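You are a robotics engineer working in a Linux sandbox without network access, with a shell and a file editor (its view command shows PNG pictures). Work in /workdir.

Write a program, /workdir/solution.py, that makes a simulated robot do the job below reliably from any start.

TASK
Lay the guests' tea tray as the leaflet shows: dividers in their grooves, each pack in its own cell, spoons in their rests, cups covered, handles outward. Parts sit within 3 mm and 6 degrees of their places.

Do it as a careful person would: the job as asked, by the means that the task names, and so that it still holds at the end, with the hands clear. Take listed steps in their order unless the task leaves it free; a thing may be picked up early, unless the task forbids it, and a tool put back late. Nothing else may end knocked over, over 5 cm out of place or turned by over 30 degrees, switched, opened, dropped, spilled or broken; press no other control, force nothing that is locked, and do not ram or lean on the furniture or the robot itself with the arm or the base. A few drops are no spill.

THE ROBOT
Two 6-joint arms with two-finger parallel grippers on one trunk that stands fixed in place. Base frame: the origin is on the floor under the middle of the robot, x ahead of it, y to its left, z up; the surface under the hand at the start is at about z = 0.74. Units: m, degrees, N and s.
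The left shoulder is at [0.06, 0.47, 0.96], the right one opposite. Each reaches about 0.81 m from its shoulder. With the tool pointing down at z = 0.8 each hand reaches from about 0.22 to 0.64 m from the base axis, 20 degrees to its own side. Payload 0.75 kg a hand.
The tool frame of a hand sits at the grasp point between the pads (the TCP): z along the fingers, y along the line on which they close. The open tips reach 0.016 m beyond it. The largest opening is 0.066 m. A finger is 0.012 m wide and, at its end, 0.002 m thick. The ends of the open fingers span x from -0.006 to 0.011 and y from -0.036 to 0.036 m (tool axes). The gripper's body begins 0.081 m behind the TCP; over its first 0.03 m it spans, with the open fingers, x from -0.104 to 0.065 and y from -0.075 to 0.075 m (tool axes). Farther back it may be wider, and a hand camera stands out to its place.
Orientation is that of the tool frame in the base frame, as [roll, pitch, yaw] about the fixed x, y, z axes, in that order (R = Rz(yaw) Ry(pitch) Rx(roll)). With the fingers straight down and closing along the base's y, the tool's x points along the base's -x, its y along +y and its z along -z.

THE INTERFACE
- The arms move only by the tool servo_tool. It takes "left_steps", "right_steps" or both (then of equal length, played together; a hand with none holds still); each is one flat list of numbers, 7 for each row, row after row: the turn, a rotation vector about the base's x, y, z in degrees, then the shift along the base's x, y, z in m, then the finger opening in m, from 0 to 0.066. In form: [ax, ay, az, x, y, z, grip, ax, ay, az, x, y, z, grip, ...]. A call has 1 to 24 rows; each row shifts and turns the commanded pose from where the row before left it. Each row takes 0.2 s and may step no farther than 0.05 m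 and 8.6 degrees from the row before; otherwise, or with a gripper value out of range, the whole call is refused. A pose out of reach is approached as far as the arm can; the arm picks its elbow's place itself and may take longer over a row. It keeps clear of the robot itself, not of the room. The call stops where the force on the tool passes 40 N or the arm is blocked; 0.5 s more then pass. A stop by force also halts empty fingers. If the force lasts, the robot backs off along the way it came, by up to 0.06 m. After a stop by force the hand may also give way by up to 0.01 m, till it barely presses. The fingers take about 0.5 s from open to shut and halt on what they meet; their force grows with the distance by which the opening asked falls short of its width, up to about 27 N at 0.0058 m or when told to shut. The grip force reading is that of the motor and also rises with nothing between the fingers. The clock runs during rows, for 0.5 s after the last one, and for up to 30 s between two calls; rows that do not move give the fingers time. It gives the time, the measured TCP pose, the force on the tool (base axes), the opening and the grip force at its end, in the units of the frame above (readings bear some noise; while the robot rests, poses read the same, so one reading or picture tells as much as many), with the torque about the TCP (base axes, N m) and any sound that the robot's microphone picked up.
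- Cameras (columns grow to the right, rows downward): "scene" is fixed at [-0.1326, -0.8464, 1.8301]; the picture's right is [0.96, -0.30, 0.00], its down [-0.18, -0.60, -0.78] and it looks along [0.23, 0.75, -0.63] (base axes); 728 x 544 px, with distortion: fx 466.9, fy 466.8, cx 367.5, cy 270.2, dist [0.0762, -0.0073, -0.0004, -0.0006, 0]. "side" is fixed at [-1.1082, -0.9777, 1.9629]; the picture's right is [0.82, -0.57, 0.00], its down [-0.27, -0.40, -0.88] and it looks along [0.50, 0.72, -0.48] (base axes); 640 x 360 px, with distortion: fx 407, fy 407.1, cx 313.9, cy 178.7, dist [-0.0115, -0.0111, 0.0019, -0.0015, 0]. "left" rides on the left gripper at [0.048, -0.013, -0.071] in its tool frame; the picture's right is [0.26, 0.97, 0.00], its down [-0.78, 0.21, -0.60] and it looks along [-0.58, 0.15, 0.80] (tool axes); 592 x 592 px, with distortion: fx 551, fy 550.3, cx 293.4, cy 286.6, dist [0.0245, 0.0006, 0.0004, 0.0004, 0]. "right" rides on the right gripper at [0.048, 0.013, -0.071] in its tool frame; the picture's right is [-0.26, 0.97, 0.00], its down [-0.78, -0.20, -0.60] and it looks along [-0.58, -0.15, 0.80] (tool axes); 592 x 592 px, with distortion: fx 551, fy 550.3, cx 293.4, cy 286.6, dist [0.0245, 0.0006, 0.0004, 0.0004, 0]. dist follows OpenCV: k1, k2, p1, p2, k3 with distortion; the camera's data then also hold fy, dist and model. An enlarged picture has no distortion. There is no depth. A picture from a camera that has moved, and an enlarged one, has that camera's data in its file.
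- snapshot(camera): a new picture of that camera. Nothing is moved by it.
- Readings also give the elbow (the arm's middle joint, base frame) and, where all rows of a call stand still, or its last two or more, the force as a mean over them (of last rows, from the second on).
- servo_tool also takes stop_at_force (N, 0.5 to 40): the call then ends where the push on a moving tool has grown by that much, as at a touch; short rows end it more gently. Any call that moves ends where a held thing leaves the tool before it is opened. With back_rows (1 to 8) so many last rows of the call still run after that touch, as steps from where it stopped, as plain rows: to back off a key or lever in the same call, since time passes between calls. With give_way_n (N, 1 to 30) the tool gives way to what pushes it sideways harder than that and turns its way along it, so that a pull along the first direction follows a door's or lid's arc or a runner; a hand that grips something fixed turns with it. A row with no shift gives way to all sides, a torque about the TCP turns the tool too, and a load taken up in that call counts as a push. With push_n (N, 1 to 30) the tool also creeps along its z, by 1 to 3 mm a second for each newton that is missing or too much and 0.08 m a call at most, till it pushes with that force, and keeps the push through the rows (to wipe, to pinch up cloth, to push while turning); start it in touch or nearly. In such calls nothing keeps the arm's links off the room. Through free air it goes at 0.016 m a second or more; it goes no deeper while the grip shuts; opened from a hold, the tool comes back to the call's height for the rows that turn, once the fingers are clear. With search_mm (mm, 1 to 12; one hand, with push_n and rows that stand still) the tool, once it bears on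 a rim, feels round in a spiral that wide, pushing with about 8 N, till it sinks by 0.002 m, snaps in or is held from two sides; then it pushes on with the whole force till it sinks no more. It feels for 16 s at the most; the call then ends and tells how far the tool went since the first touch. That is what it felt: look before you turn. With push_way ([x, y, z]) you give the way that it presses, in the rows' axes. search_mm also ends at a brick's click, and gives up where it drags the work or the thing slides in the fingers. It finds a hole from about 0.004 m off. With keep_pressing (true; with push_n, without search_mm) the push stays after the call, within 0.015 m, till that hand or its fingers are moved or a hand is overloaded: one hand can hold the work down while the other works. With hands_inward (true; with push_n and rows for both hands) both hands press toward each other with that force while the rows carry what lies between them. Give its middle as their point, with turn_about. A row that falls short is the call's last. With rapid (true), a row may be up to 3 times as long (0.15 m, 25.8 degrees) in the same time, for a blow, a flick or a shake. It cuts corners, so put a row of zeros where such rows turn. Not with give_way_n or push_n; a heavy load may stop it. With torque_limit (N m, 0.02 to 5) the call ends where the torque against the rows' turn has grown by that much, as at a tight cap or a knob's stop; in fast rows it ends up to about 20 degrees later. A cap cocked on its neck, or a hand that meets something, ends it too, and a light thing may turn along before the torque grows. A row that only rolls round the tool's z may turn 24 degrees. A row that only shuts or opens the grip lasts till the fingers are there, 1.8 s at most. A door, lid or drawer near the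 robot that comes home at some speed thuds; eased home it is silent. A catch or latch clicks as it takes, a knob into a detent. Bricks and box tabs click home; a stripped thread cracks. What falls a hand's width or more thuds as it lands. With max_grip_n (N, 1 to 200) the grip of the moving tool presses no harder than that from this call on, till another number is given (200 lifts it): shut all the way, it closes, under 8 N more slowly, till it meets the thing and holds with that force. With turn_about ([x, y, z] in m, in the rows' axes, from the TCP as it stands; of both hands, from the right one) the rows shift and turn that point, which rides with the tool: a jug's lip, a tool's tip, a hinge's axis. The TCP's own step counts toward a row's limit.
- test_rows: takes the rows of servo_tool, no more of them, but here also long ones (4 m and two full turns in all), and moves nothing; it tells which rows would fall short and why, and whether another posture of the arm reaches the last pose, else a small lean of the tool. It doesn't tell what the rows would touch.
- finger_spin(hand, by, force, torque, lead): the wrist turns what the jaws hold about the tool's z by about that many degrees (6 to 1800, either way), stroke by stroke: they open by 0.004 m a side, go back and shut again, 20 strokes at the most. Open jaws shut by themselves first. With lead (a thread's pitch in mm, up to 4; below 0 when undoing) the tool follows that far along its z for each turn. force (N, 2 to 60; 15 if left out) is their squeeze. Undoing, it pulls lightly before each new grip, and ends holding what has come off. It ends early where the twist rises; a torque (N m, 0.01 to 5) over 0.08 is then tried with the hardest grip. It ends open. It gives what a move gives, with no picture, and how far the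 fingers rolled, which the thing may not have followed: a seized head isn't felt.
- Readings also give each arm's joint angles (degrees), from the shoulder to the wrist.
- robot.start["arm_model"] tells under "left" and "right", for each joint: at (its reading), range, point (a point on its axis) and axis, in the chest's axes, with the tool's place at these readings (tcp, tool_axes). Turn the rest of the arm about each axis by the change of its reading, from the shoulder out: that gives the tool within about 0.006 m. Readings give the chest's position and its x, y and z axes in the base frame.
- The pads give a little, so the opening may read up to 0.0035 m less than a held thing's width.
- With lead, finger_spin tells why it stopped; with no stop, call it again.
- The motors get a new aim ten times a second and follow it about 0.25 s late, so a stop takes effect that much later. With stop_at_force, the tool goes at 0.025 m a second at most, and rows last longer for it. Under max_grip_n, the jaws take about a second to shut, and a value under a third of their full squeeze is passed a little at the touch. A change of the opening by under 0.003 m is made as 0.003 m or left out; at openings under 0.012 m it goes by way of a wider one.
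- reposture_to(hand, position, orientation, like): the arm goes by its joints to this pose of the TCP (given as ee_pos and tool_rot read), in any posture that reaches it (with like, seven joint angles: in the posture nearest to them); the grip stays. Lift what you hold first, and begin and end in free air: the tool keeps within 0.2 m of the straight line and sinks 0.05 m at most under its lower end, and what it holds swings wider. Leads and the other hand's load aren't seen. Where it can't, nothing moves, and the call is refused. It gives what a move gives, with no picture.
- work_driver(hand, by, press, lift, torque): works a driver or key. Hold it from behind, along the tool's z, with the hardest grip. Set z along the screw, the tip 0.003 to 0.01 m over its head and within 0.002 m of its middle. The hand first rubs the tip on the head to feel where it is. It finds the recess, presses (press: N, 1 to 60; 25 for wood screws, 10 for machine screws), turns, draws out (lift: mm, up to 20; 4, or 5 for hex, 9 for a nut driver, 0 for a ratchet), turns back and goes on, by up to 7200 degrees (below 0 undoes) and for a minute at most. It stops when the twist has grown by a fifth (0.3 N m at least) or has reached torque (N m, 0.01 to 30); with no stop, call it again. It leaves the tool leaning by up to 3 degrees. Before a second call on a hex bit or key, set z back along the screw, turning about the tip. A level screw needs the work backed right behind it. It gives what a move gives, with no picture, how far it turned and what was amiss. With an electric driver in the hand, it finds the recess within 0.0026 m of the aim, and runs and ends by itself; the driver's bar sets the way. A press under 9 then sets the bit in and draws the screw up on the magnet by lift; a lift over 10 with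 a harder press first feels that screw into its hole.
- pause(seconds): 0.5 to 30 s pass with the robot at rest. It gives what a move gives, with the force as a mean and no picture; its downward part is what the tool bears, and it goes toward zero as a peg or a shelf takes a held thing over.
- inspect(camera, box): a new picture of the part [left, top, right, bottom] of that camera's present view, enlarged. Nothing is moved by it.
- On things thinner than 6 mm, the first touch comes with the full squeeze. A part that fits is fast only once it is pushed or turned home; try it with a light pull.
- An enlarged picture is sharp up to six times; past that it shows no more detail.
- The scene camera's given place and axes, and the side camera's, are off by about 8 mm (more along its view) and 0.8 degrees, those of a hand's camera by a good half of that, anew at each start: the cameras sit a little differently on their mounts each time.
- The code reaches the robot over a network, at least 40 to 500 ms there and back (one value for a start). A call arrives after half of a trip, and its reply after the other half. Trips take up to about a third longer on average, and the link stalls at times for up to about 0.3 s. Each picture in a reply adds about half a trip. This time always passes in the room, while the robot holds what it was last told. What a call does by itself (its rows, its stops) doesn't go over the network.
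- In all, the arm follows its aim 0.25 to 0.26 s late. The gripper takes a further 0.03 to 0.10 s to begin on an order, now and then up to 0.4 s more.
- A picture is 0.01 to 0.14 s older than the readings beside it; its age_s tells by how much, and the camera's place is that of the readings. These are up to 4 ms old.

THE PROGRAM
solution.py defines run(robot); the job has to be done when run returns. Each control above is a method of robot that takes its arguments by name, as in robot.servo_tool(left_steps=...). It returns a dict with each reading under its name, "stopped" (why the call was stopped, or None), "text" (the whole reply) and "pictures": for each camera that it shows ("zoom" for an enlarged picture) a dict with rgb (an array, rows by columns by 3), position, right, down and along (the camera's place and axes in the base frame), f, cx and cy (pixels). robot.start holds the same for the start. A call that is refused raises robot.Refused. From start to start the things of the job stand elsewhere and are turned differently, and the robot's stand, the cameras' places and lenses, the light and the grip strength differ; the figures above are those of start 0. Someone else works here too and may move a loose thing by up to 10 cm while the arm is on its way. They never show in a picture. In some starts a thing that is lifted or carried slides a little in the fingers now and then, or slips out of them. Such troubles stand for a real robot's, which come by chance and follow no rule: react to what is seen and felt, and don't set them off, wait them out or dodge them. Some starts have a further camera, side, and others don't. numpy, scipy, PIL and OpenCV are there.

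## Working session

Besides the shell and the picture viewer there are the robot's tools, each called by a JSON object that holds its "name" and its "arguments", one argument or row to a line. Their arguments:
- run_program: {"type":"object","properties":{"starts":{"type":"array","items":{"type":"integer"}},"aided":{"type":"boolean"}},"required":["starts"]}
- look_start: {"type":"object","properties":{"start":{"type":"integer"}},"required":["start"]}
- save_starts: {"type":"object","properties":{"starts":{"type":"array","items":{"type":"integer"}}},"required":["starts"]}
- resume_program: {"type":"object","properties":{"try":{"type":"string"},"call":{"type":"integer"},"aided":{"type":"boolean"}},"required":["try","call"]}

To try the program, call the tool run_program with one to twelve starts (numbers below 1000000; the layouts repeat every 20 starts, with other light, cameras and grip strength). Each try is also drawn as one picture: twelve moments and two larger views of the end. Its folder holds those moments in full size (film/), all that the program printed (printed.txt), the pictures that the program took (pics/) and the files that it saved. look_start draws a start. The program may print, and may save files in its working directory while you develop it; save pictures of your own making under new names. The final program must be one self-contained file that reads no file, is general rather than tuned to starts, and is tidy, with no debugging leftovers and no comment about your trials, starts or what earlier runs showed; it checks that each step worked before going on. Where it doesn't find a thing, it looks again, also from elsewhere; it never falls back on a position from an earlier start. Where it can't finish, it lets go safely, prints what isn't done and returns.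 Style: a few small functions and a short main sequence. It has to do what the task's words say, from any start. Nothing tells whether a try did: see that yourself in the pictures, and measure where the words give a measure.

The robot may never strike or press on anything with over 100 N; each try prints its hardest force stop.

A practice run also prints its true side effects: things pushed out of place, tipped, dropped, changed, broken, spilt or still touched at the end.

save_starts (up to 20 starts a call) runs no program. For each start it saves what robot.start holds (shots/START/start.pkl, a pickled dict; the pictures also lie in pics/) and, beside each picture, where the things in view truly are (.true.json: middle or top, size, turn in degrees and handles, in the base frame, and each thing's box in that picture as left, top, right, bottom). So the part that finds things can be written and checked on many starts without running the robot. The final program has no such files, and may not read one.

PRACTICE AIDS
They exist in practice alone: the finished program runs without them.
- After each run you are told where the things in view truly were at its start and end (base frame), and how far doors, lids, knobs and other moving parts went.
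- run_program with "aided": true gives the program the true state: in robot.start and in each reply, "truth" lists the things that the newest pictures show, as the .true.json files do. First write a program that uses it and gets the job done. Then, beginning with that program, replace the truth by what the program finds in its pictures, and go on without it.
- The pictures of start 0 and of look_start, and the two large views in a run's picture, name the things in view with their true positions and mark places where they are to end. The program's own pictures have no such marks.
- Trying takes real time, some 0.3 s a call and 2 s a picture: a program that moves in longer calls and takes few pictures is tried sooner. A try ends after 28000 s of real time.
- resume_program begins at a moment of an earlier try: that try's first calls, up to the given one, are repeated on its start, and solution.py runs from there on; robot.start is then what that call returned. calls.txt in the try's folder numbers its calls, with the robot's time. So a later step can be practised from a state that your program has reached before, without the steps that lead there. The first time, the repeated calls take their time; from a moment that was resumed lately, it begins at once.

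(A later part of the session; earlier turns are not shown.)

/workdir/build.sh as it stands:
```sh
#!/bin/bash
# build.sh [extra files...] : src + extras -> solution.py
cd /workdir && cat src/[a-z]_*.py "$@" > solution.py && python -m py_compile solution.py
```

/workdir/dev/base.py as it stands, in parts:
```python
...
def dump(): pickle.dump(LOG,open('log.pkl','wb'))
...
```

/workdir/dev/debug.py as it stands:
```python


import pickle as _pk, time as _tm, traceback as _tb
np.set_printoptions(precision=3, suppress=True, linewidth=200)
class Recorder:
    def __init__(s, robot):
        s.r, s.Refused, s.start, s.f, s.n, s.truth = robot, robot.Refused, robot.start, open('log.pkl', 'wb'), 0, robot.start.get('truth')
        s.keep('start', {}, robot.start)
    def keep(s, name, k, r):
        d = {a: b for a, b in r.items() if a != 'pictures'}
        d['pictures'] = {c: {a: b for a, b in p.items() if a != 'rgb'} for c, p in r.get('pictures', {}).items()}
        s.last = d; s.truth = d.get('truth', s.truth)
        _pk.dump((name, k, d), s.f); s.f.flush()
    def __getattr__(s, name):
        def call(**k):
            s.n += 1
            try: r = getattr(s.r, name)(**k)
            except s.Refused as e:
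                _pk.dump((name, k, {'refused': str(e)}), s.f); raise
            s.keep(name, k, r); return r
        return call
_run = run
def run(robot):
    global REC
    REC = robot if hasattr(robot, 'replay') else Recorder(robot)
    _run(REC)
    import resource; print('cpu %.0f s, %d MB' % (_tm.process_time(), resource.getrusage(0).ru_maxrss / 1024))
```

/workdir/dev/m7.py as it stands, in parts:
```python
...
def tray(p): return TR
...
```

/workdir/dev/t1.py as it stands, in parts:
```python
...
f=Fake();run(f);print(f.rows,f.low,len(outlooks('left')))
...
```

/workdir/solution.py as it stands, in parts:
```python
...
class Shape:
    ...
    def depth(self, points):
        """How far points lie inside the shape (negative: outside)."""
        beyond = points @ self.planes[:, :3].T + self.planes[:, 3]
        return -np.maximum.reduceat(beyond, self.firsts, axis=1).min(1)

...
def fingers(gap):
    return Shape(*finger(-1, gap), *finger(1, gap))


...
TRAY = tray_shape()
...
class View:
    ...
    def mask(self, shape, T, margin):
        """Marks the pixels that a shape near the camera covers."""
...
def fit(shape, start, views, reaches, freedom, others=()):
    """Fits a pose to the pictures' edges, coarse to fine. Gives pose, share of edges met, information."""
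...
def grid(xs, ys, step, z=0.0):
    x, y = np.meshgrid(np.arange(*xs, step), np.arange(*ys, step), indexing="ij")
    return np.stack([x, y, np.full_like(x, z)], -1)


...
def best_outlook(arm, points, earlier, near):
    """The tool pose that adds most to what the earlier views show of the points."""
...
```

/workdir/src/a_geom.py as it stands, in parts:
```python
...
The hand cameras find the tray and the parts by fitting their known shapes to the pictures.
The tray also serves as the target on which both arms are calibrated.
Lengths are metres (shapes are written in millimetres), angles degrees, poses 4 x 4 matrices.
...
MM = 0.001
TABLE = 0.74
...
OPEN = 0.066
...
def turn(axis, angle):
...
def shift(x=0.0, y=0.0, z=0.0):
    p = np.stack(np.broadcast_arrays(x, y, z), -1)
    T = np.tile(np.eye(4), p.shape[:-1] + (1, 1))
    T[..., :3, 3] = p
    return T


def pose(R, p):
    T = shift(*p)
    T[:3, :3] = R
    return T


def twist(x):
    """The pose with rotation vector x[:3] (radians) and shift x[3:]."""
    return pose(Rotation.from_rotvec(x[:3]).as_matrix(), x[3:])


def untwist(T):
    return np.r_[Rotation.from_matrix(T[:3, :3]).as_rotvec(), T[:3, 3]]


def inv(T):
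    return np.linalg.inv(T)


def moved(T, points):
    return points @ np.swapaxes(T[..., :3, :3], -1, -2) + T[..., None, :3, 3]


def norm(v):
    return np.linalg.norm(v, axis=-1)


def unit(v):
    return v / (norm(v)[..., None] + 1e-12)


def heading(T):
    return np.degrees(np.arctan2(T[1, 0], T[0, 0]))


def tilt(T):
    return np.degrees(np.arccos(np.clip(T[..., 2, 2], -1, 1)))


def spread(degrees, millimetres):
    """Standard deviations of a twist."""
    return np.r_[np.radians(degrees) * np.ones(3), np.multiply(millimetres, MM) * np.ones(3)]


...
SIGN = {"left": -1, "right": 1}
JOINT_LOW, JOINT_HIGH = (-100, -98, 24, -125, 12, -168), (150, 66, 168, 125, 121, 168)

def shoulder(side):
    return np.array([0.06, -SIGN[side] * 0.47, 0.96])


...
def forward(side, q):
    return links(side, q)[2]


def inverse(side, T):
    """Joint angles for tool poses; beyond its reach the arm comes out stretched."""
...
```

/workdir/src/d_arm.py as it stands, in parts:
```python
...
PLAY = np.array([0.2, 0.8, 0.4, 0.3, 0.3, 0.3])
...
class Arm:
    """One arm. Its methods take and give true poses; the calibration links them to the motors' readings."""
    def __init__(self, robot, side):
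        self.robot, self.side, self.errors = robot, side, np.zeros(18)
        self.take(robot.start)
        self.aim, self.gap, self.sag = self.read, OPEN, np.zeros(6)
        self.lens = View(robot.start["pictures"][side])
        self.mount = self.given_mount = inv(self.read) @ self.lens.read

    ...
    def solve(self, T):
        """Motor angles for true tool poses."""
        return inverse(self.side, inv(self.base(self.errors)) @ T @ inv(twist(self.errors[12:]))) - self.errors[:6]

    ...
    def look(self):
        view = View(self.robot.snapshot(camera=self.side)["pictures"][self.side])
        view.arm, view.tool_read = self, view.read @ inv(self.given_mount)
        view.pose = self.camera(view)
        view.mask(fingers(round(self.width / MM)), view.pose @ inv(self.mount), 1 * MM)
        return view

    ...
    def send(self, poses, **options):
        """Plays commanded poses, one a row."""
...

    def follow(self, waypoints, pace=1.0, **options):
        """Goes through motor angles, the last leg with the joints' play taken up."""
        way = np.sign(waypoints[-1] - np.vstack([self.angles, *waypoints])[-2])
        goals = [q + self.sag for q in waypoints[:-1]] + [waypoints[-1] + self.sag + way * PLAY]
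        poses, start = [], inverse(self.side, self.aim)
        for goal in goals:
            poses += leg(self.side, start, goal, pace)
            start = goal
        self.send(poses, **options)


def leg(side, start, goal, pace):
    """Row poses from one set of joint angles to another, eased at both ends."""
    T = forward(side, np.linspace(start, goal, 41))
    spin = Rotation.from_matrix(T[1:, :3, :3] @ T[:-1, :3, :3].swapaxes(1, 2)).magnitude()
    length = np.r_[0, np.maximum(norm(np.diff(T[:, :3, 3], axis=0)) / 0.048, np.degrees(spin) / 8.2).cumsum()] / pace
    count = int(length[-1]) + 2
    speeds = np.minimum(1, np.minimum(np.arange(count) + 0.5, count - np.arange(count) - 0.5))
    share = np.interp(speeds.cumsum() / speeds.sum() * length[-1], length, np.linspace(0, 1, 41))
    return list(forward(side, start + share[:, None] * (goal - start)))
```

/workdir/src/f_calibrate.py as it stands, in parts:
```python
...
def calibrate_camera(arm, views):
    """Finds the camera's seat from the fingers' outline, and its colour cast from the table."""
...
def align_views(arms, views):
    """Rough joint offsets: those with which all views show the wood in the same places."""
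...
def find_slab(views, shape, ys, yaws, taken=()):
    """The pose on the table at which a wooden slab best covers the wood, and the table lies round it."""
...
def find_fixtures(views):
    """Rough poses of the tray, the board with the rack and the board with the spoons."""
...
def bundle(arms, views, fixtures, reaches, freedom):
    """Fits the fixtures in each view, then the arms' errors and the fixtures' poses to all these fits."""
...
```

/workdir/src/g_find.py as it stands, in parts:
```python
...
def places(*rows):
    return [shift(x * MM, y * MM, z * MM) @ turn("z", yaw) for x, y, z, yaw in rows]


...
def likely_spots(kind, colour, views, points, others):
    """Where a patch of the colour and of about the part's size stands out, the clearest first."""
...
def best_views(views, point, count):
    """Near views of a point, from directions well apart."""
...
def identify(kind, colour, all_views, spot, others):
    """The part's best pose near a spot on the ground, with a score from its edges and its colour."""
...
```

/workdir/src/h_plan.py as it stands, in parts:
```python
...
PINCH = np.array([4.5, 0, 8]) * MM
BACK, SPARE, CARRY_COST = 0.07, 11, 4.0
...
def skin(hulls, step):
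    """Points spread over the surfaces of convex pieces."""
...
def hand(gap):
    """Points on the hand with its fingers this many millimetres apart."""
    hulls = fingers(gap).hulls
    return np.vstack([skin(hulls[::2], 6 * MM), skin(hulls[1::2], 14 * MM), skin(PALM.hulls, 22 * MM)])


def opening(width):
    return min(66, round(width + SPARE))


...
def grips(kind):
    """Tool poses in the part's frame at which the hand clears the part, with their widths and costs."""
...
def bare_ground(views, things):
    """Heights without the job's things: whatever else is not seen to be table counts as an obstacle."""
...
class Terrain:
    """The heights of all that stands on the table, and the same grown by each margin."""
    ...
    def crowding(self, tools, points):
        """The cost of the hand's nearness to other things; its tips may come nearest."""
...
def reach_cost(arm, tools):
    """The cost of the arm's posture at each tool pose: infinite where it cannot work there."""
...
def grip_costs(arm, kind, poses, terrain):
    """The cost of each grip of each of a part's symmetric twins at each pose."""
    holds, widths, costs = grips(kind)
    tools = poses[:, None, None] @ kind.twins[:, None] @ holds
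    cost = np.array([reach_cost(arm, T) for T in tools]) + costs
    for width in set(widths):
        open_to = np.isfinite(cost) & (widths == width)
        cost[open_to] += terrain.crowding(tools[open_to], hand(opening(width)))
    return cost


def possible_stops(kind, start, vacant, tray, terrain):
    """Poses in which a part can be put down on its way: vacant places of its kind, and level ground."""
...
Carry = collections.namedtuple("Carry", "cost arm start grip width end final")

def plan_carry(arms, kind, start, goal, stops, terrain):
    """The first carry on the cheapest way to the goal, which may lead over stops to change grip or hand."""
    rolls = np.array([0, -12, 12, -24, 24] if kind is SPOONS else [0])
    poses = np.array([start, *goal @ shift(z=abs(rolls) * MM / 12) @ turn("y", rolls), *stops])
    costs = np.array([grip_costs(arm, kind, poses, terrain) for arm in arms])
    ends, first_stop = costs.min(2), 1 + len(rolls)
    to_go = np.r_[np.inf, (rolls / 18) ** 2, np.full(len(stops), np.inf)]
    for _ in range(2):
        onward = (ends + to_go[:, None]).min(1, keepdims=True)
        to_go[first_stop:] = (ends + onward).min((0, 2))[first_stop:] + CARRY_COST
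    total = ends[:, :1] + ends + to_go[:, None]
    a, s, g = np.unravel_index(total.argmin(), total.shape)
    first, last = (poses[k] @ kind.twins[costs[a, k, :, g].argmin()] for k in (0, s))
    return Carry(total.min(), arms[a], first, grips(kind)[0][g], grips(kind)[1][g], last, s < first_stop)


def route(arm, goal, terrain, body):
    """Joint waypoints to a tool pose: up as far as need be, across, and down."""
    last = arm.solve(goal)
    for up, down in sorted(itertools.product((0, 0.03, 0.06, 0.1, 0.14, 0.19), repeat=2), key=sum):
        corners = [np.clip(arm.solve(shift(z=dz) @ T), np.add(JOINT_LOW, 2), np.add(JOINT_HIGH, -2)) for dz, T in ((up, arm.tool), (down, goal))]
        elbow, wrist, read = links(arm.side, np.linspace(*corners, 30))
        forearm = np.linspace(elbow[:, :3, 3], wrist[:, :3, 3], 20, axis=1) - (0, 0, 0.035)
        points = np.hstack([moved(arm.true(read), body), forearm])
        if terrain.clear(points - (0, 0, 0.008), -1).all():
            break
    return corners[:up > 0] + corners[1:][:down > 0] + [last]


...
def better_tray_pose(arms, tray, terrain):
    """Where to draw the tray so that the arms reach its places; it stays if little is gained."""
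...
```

```bash
cd /workdir
python - <<'E'
s=open('src/a_geom.py').read()
s=s.replace("(150, 66, 168","(150, 69, 168")
open('src/a_geom.py','w').write(s)
s=open('src/h_plan.py').read()
i=s.index('def plan_carry');j=s.index('def route')
s=s[:i]+'''def plan_carry(arms, kind, start, goal, stops, terrain):
    """The first carry on the cheapest way to the goal, which may lead over stops to change grip or hand."""
    rolls = np.array([0, -12, 12, -24, 24] if kind is SPOONS else [0])  # a spoon let go aslant drops flat
    poses = np.array([start, goal, *stops])[:, None] @ shift(z=abs(rolls) * MM / 12) @ turn("y", rolls)
    costs = np.array([[grip_costs(arm, kind, T, terrain) for T in poses] for arm in arms]) + (rolls[:, None, None] / 18) ** 2
    picks, puts = costs[:, :, 0].min(2), costs.min((2, 3))
    to_go = np.r_[np.inf, 0, np.full(len(stops), np.inf)]
    for _ in range(2):
        onward = (puts + to_go[:, None]).min(1, keepdims=True)
        to_go[2:] = (picks + onward).min((0, 2))[2:] + CARRY_COST
    total = picks[:, :1] + puts + to_go[:, None]
    a, s, g = np.unravel_index(total.argmin(), total.shape)
    roll, twin = divmod(costs[a, s, :, :, g].argmin(), len(kind.twins))
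    return Carry(total.min(), arms[a], start @ kind.twins[costs[a, 0, 0, :, g].argmin()], grips(kind)[0][g], grips(kind)[1][g],
                 poses[s, roll] @ kind.twins[twin], s == 1)


'''+s[j:]
s=s.replace("    cost = np.array([reach_cost(arm, T) for T in tools]) + costs\n","    cost = reach_cost(arm, tools) + costs\n")
open('src/h_plan.py','w').write(s)
s=open('src/d_arm.py').read()
i=s.index('    def follow');j=s.index('def leg')
s=s[:i]+'''    def follow(self, waypoints, pace=1.0, touching=False, **options):
        """Goes through motor angles, taking up each joint's play. In free air it also learns the sag."""
        poses, start = [], self.goal if touching else self.angles
        for self.goal in waypoints:
            self.way = np.where(abs(self.goal - start) > 0.04, np.sign(self.goal - start), self.way)
            lead = self.sag + self.way * PLAY
            poses += [forward(self.side, start + lead), *leg(self.side, start + lead, self.goal + lead, pace)]
            start = self.goal
        self.send(poses, **options)
        if not touching:
            self.sag = np.clip(inverse(self.side, self.aim) - self.angles - self.way * PLAY, -4, 4)

    def move(self, T, pace=0.5, **options):
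        self.follow([self.solve(T)], pace, **options)

    def settle(self, T, points, tolerance, tries=5):
        """Moves until points that ride on the tool are where the pose T has them."""
        for k in range(tries):
            self.move(T)
            miss = norm((moved(self.tool, points) - moved(T, points)) * (1, 1, 0.4)).max()
            note("   settle", k, miss * 1e3, self.angles - self.goal)  #D
            if miss < tolerance:
                break

    def set_gap(self, gap, **options):
        self.gap = gap
        self.send([self.aim], **options)


'''+s[j:]
s=s.replace("self.aim, self.gap, self.sag = self.read, OPEN, np.zeros(6)","self.aim, self.goal, self.gap, self.sag, self.way = self.read, self.angles, OPEN, np.zeros(6), np.zeros(6)")
s=s.replace("    count = int(length[-1]) + 2\n","    count = int(length[-1]) + 2 - (length[-1] < 0.4)\n")
open('src/d_arm.py','w').write(s)
s=open('dev/debug.py').read()
s+='''
def note(*a):
    if a[0].startswith('   ') and not VERBOSE: return
    print('%4.0f' % REC.last.get('time_s', 0), '#%d' % REC.n, *[('%.2f' % x if isinstance(x, (float, np.floating)) else np.round(x, 2) if isinstance(x, np.ndarray) else x) for x in a], file=NOTES, flush=True)
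def dp(A, B):
    x = untwist(inv(A) @ B); return 'mm[%.1f %.1f %.1f] deg[%.1f %.1f %.1f]' % (*x[3:] * 1e3, *np.degrees(x[:3]))
def keep(name, *a):
    _pk.dump(('keep', name, a), REC.f); REC.f.flush()
VERBOSE = True
NOTES = open('notes.txt', 'w')
'''
open('dev/debug.py','w').write(s)
E
cat > src/i_job.py <<'E'


# ---------------------------------------------------------------- what is known of the table

GOOD = 0.36
SEARCH_AREA = (0.24, 0.72), (-0.52, 0.66)


class Trouble(Exception):
    """A step did not work out and has to be tried afresh."""


class Part:
    def __init__(self, name, kind, colour):
        self.name, self.kind, self.colour = name, kind, colour
        self.pose = self.place = None


class Job:
    """The arms, and where the tray, the boards and the parts are."""

    def __init__(self, robot):
        self.arms = [Arm(robot, side) for side in SIGN]
        self.parts = [Part(name, step.kind, colour) for step in STEPS for name, colour in zip(step.names, step.colours)]
        self.tray = self.boards = self.ground = None

    def things(self, but=None):
        parts = [(part.kind.shape, part.pose) for part in self.parts if part is not but and part.pose is not None]
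        return [(TRAY, self.tray), *self.boards, *parts]

    def terrain(self, but=None):
        return Terrain(self.ground, self.things(but))

    def around(self, point, but=None):
        """The things that may hide something at a point."""
        return [(shape, T, -0.4 * MM) for shape, T in self.things(but) if norm(T[:2, 3] - point[:2]) < shape.radius + 0.1]

    def shift_tray(self, T):
        for part in self.parts:
            if part.pose is not None and (abs((inv(self.tray) @ part.pose)[:2, 3]) < (0.17, 0.12)).all():
                part.pose = T @ inv(self.tray) @ part.pose
        self.tray = T


def park(arm):
    arm.gap = OPEN
    arm.follow([arm.solve(shift(0.25, -SIGN[arm.side] * 0.45, 1.08) @ turn("y", 180))])


def travel(job, arm, goal, terrain, load=np.zeros((0, 3))):
    """Takes the tool to a pose over everything, after the other hand has made room."""
    for other in job.arms:
        if other is not arm and abs(other.tool[1, 3]) + other.tool[2, 3] < 1.48:
            other.gap = OPEN
            other.follow(route(other, shift(0.25, -SIGN[other.side] * 0.45, 1.08) @ turn("y", 180), terrain, hand(66)))
    arm.follow(route(arm, goal, terrain, np.vstack([hand(66 if not len(load) else round(arm.width / MM)), load])), 0.7 if len(load) else 1)


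def survey(job):
    """Looks over the whole table with both hands and calibrates them on what they see."""
    views = []
    park(job.arms[1])
    for arm, ys in zip(job.arms, ((-0.12, 0.64), (-0.5, 0.25))):
        arm.lens.mask(fingers(66), arm.lens.pose @ inv(arm.mount), 2 * MM)
        points, own = grid((0.27, 0.74), ys, 0.05, TABLE + 0.04).reshape(-1, 3), []
        for _ in range(9):
            arm.move(best_outlook(arm, points, own, 0.38), 1)
            own.append(arm.look())
        park(arm)
        calibrate_camera(arm, own)
        views += own
    align_views(job.arms, views)
    fixtures = find_fixtures(views)
    for reaches, freedom in STAGES:
        fixtures, misfits = bundle(job.arms, views, fixtures, reaches, freedom)
    note("calibrated", len(misfits), np.median(misfits), (misfits > 5).sum(), fixtures[0][1][:2, 3], heading(fixtures[0][1]))  #D
    job.tray, job.boards = fixtures[0][1], fixtures[1:]
    return views


def locate(job, part, views, area):
    """Finds a part in the views: in its stand, or else by its colour."""
    kind, known = part.kind, [(shape, T, 0) for shape, T in job.things(part)[3:]]
    stands = {DIVIDERS: job.boards[0][1] @ shift(np.array([-75, 0, 75]) * MM, 0, 8 * MM),
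              SPOONS: job.boards[1][1] @ shift(np.array([-90, -35]) * MM, -76 * MM, 20 * MM)}
    for T in stands.get(kind, ()):
        if all(norm(T[:3, 3] - other[:3, 3]) > 0.02 for _, other, _ in known):
            T, score, _ = fit(kind.shape, T, best_views(views, T[:3, 3], 8), (6, 4, 2, 1, 1), spread(2, 3), job.around(T[:3, 3], part))
            if score > 0.45:
                part.pose = T
                return True
    for spot in likely_spots(kind, part.colour, views, grid(*area, 0.005, TABLE + 0.005), known)[:12]:
        score, T = identify(kind, part.colour, views, spot, known)
        if score > GOOD and all(shape.depth(moved(inv(other) @ T, kind.inside)).max() < 3 * MM for shape, other, _ in known):
            part.pose = T
            return True
    return False


def look_over(job, area, count):
    """New views of an area, by the hand on whose side it lies."""
    arm, views = job.arms[int(np.mean(area[1]) < 0.04)], []
    arm.gap, points = OPEN, grid(*area, 0.03, TABLE + 0.03).reshape(-1, 3)
    for _ in range(count):
        travel(job, arm, best_outlook(arm, points, views, 0.28), job.terrain())
        views.append(arm.look())
    return views


def search(job, part, near):
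    """Looks for a part afresh: round a point if there is one, then over each part of the table."""
    part.pose = None
    xs, ys = SEARCH_AREA
    areas = [(half, (y, y + 0.4)) for y in (0.26, -0.13, -0.52) for half in ((0.47, xs[1]), (xs[0], 0.5))]
    areas.sort(key=lambda area: norm(np.mean(area, 1) - near[:2]))
    nearby = np.clip(near[0] + np.array([-0.14, 0.14]), *xs), np.clip(near[1] + np.array([-0.14, 0.14]), *ys)
    for area in [nearby, *areas]:
        note("search", part.name, np.array(area).ravel())  #D
        if locate(job, part, look_over(job, area, 4), area):
            note("found", part.name, part.pose[:3, 3], tilt(part.pose))  #D
            return
    raise Trouble(f"the {part.name} was not found")


def take_stock(job):
    views = survey(job)
    for part in sorted(job.parts, key=lambda part: part.kind is MILKS):
        locate(job, part, views, SEARCH_AREA)
    job.ground = bare_ground(views, job.things())
    for step in STEPS:
        for part in job.parts:
            if part.kind is step.kind and part.pose is None:
                search(job, part, job.boards[step.side == "right"][1][:3, 3])


def refit_tray(job, view, held=()):
    others = [(shape, T, 1.5 * MM) for shape, T in [*job.things()[3:], *held]]
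    T, score, _ = fit(TRAY, job.tray, [view], (8, 4, 2, 1, 1), spread((0.02, 0.02, 0.2), (1, 1, 0.1)), others)
    note("  tray", score, dp(job.tray, T))  #D
    if score > 0.35:
        job.shift_tray(shift(*T[:2, 3], TABLE) @ turn("z", heading(T)))


# ---------------------------------------------------------------- handling

def confirm(job, part, view):
    """Fits a part anew in a close view."""
    T, score, _ = fit(part.kind.shape, part.pose, [view], (10, 6, 3, 2, 1.5), spread(1, 2), job.around(part.pose[:3, 3], part))
    note("  confirm", score, dp(part.pose, T))  #D
    if score < 0.3:
        return False
    part.pose = T
    return True


def pick(job, part, carry):
    """Takes a part up; gives its pose in the tool's frame."""
    arm, tips = carry.arm, np.array([PINCH + (0, s * carry.width * MM / 2, 0) for s in (-1, 1)])
    part.pose, arm.gap = carry.start, opening(carry.width) * MM
    travel(job, arm, part.pose @ carry.grip @ shift(z=-BACK), job.terrain())
    for back in (0.03, 0):
        if not confirm(job, part, arm.look()):
            arm.move(carry.start @ carry.grip @ shift(z=-BACK))
            search(job, part, part.pose[:3, 3])
            raise Trouble("it was not where it had been")
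        arm.settle(part.pose @ carry.grip @ shift(z=-back), tips, 1.2 * MM, 3)
    arm.set_gap(0, max_grip_n=part.kind.squeeze)
    hold = inv(arm.tool) @ part.pose
    note("  gripped", arm.width * 1e3, dp(inv(carry.grip), hold))  #D
    if abs(arm.width - carry.width * MM) > 4.5 * MM:
        arm.set_gap(opening(carry.width) * MM)
        arm.move(arm.tool @ shift(z=-BACK))
        raise Trouble("the grip missed")
    off = untwist(hold @ carry.grip)
    hold = twist(off * (0, 1, 0, 1, 0, 1)) @ inv(carry.grip)
    part.pose = None
    arm.move(shift(z=0.03) @ arm.tool)
    return hold


def held_pose(arm, part, hold, view):
    tool = view.pose @ inv(arm.mount)
    T, score, _ = fit(part.kind.shape, tool @ hold, [view], (16, 10, 6, 3, 2, 2), spread(1, 1))
    note("  held", score, dp(hold, inv(tool) @ T))  #D
    return inv(tool) @ T


def lower(arm, end, hold, rim):
    """Lowers a held part in short steps; gives the height at which it stopped."""
    def height():
        return (arm.tool @ hold)[2, 3] - end[2, 3]

    aims = np.r_[np.arange(rim - 0.005, 0.002, -0.008), -0.002]
    for aim in aims:
        arm.move(shift(z=aim) @ end @ inv(hold), 0.3, touching=True)
        note("   lower", aim * 1e3, dp(end, arm.tool @ hold), arm.force)  #D
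        if height() - max(aim, 0) > 3 * MM:
            break
    return height()


def put(job, part, carry, hold):
    """Sets a held part down, into a place of the tray or on level ground."""
    arm, kind, spot = carry.arm, part.kind, inv(job.tray) @ carry.end
    in_place = any(norm((place - spot)[:3, 3]) < 5 * MM for step in STEPS for place in step.places)
    rim, end = kind.rim * in_place, carry.end
    load = moved(hold, skin(kind.shape.hulls, 10 * MM))
    travel(job, arm, shift(z=rim + 0.02) @ end @ inv(hold), job.terrain(), load)
    for attempt in range(4):
        view = arm.look()
        hold = held_pose(arm, part, hold, view)
        if in_place:
            refit_tray(job, view, [(kind.shape, arm.tool @ hold)])
            end = job.tray @ spot
        foot = moved(hold, kind.shape.corners[kind.shape.corners[:, 2] < 2 * MM])
        arm.settle(shift(z=rim + 0.004) @ end @ inv(hold), foot, (0.5 if in_place else 3) * MM)
        height = lower(arm, end, hold, rim)
        note("  lowered to", height * 1e3, dp(end, arm.tool @ hold))  #D
        if height < 3 * MM:
            break
        arm.move(shift(z=rim + 0.02) @ end @ inv(hold))
    part.pose = end
    arm.set_gap(opening(carry.width) * MM)
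    arm.move(arm.tool @ shift(z=-BACK))
    view = arm.look()
    if in_place:
        refit_tray(job, view)
    if not confirm(job, part, view):
        search(job, part, part.pose[:3, 3])


def draw_tray(job):
    """Draws the tray nearer by its rim where the arms could not otherwise serve all its places."""
    goal = better_tray_pose(job.arms, job.tray, Terrain(job.ground, job.things()[1:]))
    pull = (goal - job.tray)[:3, 3]
    note("pull", pull)  #D
    if not pull.any():
        return
    holds = [job.tray @ turn("z", side) @ shift(along, -(0.167 if side % 180 else 0.117), z) @ turn("z", flip) @ turn("y", 180 + lean) @ shift(*-PINCH)
             for side, flip, lean, z in itertools.product((0, 90, 180, 270), (0, 180), range(-40, 41, 10), (0.0285, 0.0295))
             for along in np.arange(-0.15, 0.151, 0.01) if abs(along) < (0.101 if side % 180 else 1)]
    holds, terrain = np.array(holds), job.terrain()
    aside = norm(unit((holds - job.tray)[:, :2, 3]) - unit(pull[:2]))
    costs = np.array([reach_cost(arm, holds) + reach_cost(arm, shift(*pull) @ holds) for arm in job.arms])
    costs += terrain.crowding(holds, hand(17)) + (aside / 0.12) ** 2 + 500 * holds[:, 2, 3] - 380
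    a, k = np.unravel_index(costs.argmin(), costs.shape)
    arm, grip = job.arms[a], inv(job.tray) @ holds[k]
    note(" pull grip", arm.side, costs.min(), grip[:3, 3] * 1e3, 180 - tilt(grip))  #D
    arm.gap = 17 * MM
    travel(job, arm, job.tray @ grip @ shift(z=-BACK), terrain)
    for back in (0.015, 0):
        arm.settle(job.tray @ grip @ shift(z=-back), PINCH[None], MM, 3)
    arm.set_gap(0, max_grip_n=200)
    note(" rim gripped", arm.width * 1e3)  #D
    start, sag = arm.tool, arm.sag
    target = shift(*pull) @ start
    arm.follow(arm.solve(shift(*np.linspace(0 * pull, pull, 4)[1:].T) @ start), 0.25)
    for _ in range(2):
        note(" pulled", (arm.tool - target)[:3, 3] * 1e3, arm.force)  #D
        if norm((arm.tool - target)[:3, 3]) > 4 * MM:
            arm.move(target, 0.25)
    arm.sag = sag
    arm.move(arm.tool, 0.3)
    job.tray = shift(*(arm.tool - start)[:2, 3]) @ job.tray
    arm.set_gap(17 * MM)
    arm.move(arm.tool @ shift(z=-BACK))
    refind_tray(job)


def refind_tray(job):
    centre = job.tray[:2, 3, None]
    views = look_over(job, centre + np.array([-0.15, 0.15]), 3)
    T = find_slab(views, TRAY, centre[1] + (-0.12, 0.12), heading(job.tray) + np.arange(-24, 25, 2), job.boards)
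    others = [(shape, at, 1.5 * MM) for shape, at in job.things()[3:]]
    T, score, _ = fit(TRAY, T, views, (12, 8, 5, 3, 2, 1, 1), spread((0.01, 0.01, 4), (10, 10, 0.05)), others)
    note(" tray refound", score, dp(job.tray, T))  #D
    job.shift_tray(shift(*T[:2, 3], TABLE) @ turn("z", heading(T)))


def misplaced(job, part, place):
    """Whether a part is farther from a place than a good result allows."""
    offs = [untwist(inv(job.tray @ place @ twin) @ part.pose) for twin in part.kind.twins]
    off = min(offs, key=lambda x: norm(x[:3]))
    angle = np.degrees(norm(off[:2] if len(offs) > 4 else off[:3]))
    note("  off", norm(off[3:]) * 1e3, angle)  #D
    return norm(off[3:]) > 2.5 * MM or angle > 4.5


def fill(job, step, name, place):
    """Brings a part of that name to a place of the tray."""
    for attempt in range(7):
        free = [part for part in job.parts if part.name == name and part.place is None]
        vacant = [job.tray @ T for T in step.places if not any(part.place is T for part in job.parts)]
        try:
            plans = []
            for part in free:
                if part.pose is None:
                    search(job, part, job.arms[step.side == "right"].tool[:3, 3])
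                plans.append((plan_carry(job.arms, step.kind, part.pose, job.tray @ place, [], job.terrain(part)), part))
            if min(carry.cost for carry, _ in plans) > CARRY_COST + 2.5:
                plans = []
                for part in free:
                    terrain = job.terrain(part)
                    stops = possible_stops(step.kind, part.pose, vacant, job.tray, terrain)
                    plans.append((plan_carry(job.arms, step.kind, part.pose, job.tray @ place, stops, terrain), part))
            carry, part = min(plans, key=lambda plan: plan[0].cost)
            note("CARRY", name, carry.arm.side, carry.cost, "final" if carry.final else "stop", carry.start[:2, 3], carry.end[:2, 3], "lean", 180 - tilt(np.array([carry.start, carry.end]) @ carry.grip), carry.width)  #D
            if np.isinf(carry.cost):
                return False
            put(job, part, carry, pick(job, part, carry))
            if carry.final and not misplaced(job, part, place):
                part.place = place
                return True
        except (Trouble, Stopped) as trouble:
            note("TROUBLE", name, trouble)  #D
            if isinstance(trouble, Stopped): raise  #D
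    return False


def run(robot):
    job = Job(robot)
    take_stock(job)
    draw_tray(job)
    for step in STEPS:
        tasks = sorted(zip(step.names, step.places), key=lambda task: -norm((job.tray @ task[1])[:3, 3] - shoulder(step.side)))
        for name, place in tasks:
            if not fill(job, step, name, place):
                print("Not done:", name)
    for arm in job.arms:
        arm.follow(route(arm, shift(0.25, -SIGN[arm.side] * 0.45, 1.08) @ turn("y", 180), job.terrain(), hand(66)))
E
./build.sh dev/debug.py; cat dev/t1.py | head -50; wc -l solution.py
```

```text
import sys,pickle,time;sys.path.insert(0,'/workdir')
t=time.time()
from solution import *
import solution
print('import',time.time()-t)
class Fake:
    replay=1
    class Refused(Exception):pass
    def __init__(s):
        s.start=pickle.load(open('shots/4/start.pkl','rb'));s.T={k:pose(Rotation.from_euler('xyz',s.start[k+'_tool_rot'],degrees=True).as_matrix(),s.start[k+'_ee_pos']) for k in SIGN}
        s.M={k:inv(s.T[k])@View(s.start['pictures'][k]).read for k in SIGN};s.rows=0;s.views=[]
    def servo_tool(s,**k):
        r=dict(s.start,stopped=None)
        for side in SIGN:
            for w in np.reshape(k.get(side+'_steps',[]),(-1,7)):
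                assert norm(w[:3])<=8.6 and norm(w[3:6])<=.05,w
                s.T[side]=pose(Rotation.from_rotvec(w[:3],degrees=True).as_matrix()@s.T[side][:3,:3],s.T[side][:3,3]+w[3:6]);s.rows+=1;s.low=min(getattr(s,'low',9),s.T[side][2,3])
            r[side+'_ee_pos']=s.T[side][:3,3];r[side+'_tool_rot']=Rotation.from_matrix(s.T[side][:3,:3]).as_euler('xyz',degrees=True)
        return r
    def snapshot(s,camera):
        C=s.T[camera]@s.M[camera];p=dict(s.start['pictures'][camera],position=C[:3,3],right=C[:3,0],down=C[:3,1],along=C[:3,2])
        print(camera,inverse(camera,s.T[camera]).round(),C[:3,3].round(2),C[:3,2].round(2));v=View(p);v.mask(fingers(66),s.T[camera],.001);s.views.append(v)
        return dict(pictures={camera:p})
f=Fake();run(f);print(f.rows,f.low,len(outlooks('left')))
P=grid((.25,.73),(-.55,.7),.04,.77)
for r in sum(v.shows(v.project(P)).astype(int) for v in f.views)[::-1,::-1]: print(''.join('%x'%x for x in r))
1357 solution.py
```

{"name": "run_program", "arguments": {
  "starts": [17],
  "aided": true
}}

```text
start 17: the program crashed; ended at 76 s after 40 calls; force stops 0; side effects: none; picture: runs/014_start17/film.png
truly, at the start (base frame, m): tea tray middle [0.454, 0.024, 0.765], turned -89.0 degrees; divider middle [0.471, 0.438, 0.772], turned -90.0 degrees; divider middle [0.471, 0.363, 0.772], turned -90.0 degrees; divider middle [0.471, 0.288, 0.772], turned -90.0 degrees; green tea pack middle [0.576, 0.331, 0.781], turned -90.0 degrees; breakfast tea pack middle [0.576, 0.459, 0.781], turned -90.0 degrees; coffee pack middle [0.576, 0.267, 0.781], turned -90.0 degrees; sugar pack middle [0.576, 0.395, 0.781], turned -90.0 degrees; tea cup middle [0.583, -0.298, 0.781], turned 31.0 degrees; cup cover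 middle [0.469, -0.382, 0.762], turned -93.0 degrees; milk portion middle [0.368, 0.432, 0.762], turned 98.0 degrees; coffee spoon middle [0.389, -0.217, 0.761], turned -93.0 degrees; tea cup middle [0.564, -0.43, 0.781], turned -145.0 degrees; cup cover middle [0.325, -0.341, 0.762], turned -72.0 degrees; milk portion middle [0.344, 0.355, 0.762], turned 149.0 degrees; coffee spoon middle [0.385, -0.272, 0.761], turned -93.0 degrees
truly, at the end (base frame, m): tea tray middle [0.454, 0.024, 0.765], turned -89.0 degrees; divider middle [0.471, 0.438, 0.772], turned -90.0 degrees; divider middle [0.471, 0.363, 0.772], turned -90.0 degrees; divider middle [0.471, 0.288, 0.772], turned -90.0 degrees; green tea pack middle [0.576, 0.331, 0.781], turned -90.0 degrees; breakfast tea pack middle [0.576, 0.459, 0.781], turned -90.0 degrees; coffee pack middle [0.576, 0.267, 0.781], turned -90.0 degrees; sugar pack middle [0.576, 0.395, 0.781], turned -90.0 degrees; tea cup middle [0.583, -0.298, 0.781], turned 31.0 degrees; cup cover middle [0.469, -0.382, 0.762], turned -93.0 degrees; milk portion middle [0.368, 0.432, 0.762], turned 98.0 degrees; coffee spoon middle [0.389, -0.217, 0.761], turned -93.0 degrees; tea cup middle [0.564, -0.43, 0.781], turned -145.0 degrees; cup cover middle [0.325, -0.341, 0.762], turned -72.0 degrees; milk portion middle [0.344, 0.355, 0.762], turned 149.0 degrees; coffee spoon middle [0.385, -0.272, 0.761], turned -93.0 degrees
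Traceback (most recent call last):
  File "solution.py", line 1346, in run
    _run(REC)
    ~~~~^^^^^
  File "solution.py", line 1312, in run
    take_stock(job)
    ~~~~~~~~~~^^^^^
  File "solution.py", line 1116, in take_stock
    views = survey(job)
  File "solution.py", line 1066, in survey
    note("calibrated", len(misfits), np.median(misfits), (misfits > 5).sum(), fixtures[0][1][:2, 3], heading(fixtures[0][1]))  #D
    ~~~~^^^^^^^^^^^^^^^^^^^^^^^^^^^^^^^^^^^^^^^^^^^^^^^^^^^^^^^^^^^^^^^^^^^^^^^^^^^^^^^^^^^^^^^^^^^^^^^^^^^^^^^^^^^^^^^^^^^^^
  File "solution.py", line 1351, in note
    print('%4.0f' % REC.last.get('time_s', 0), '#%d' % REC.n, *[('%.2f' % x if isinstance(x, (float, np.floating)) else np.round(x, 2) if isinstance(x, np.ndarray) else x) for x in a], file=NOTES, flush=True)
                    ^^^^^^^^^^^^
AttributeError: 'function' object has no attribute 'get'
```

```bash
cd /workdir; sed -i "s/hasattr(robot, 'replay')/'replay' in dir(type(robot))/" dev/debug.py; python - <<'E'
s=open('dev/debug.py').read()
s=s.replace("    _run(REC)\n","    try: _run(REC)\n    except Exception: note('CRASH', _tb.format_exc()); print('CRASH', _tb.format_exc().splitlines()[-1])\n")
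open('dev/debug.py','w').write(s)
E
./build.sh dev/debug.py
```

```text
(no output)
```

{"name": "run_program", "arguments": {
  "starts": [17],
  "aided": true
}}

```text
start 17: the program ran to its end; ended at 1007 s after 629 calls; force stops 0; side effects: none; picture: runs/015_start17/film.png
truly, at the start (base frame, m): tea tray middle [0.454, 0.024, 0.765], turned -89.0 degrees; divider middle [0.471, 0.438, 0.772], turned -90.0 degrees; divider middle [0.471, 0.363, 0.772], turned -90.0 degrees; divider middle [0.471, 0.288, 0.772], turned -90.0 degrees; green tea pack middle [0.576, 0.331, 0.781], turned -90.0 degrees; breakfast tea pack middle [0.576, 0.459, 0.781], turned -90.0 degrees; coffee pack middle [0.576, 0.267, 0.781], turned -90.0 degrees; sugar pack middle [0.576, 0.395, 0.781], turned -90.0 degrees; tea cup middle [0.583, -0.298, 0.781], turned 31.0 degrees; cup cover middle [0.469, -0.382, 0.762], turned -93.0 degrees; milk portion middle [0.368, 0.432, 0.762], turned 98.0 degrees; coffee spoon middle [0.389, -0.217, 0.761], turned -93.0 degrees; tea cup middle [0.564, -0.43, 0.781], turned -145.0 degrees; cup cover middle [0.325, -0.341, 0.762], turned -72.0 degrees; milk portion middle [0.344, 0.355, 0.762], turned 149.0 degrees; coffee spoon middle [0.385, -0.272, 0.761], turned -93.0 degrees
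truly, at the end (base frame, m): tea tray middle [0.411, 0.004, 0.765], turned -90.0 degrees; divider middle [0.486, 0.118, 0.784], turned -90.0 degrees; divider middle [0.487, 0.08, 0.784], turned -90.0 degrees; divider middle [0.486, 0.041, 0.784], turned -90.0 degrees; green tea pack middle [0.487, 0.136, 0.793], turned -90.0 degrees; breakfast tea pack middle [0.487, 0.098, 0.793], turned -90.0 degrees; coffee pack middle [0.486, 0.06, 0.793], turned -90.0 degrees; sugar pack middle [0.487, 0.023, 0.793], turned -90.0 degrees; tea cup middle [0.371, -0.116, 0.783], turned -90.0 degrees; cup cover middle [0.371, 0.11, 0.824], turned 27.0 degrees; milk portion middle [0.392, 0.003, 0.764], turned 25.0 degrees; coffee spoon middle [0.365, 0.053, 0.773], turned -89.0 degrees; tea cup middle [0.371, 0.122, 0.783], turned 91.0 degrees; cup cover middle [0.372, -0.103, 0.824], turned -56.0 degrees; milk portion middle [0.333, 0.002, 0.764], turned 119.0 degrees; coffee spoon middle [0.368, -0.046, 0.773], turned -89.0 degrees
cpu 87 s, 231 MB
```

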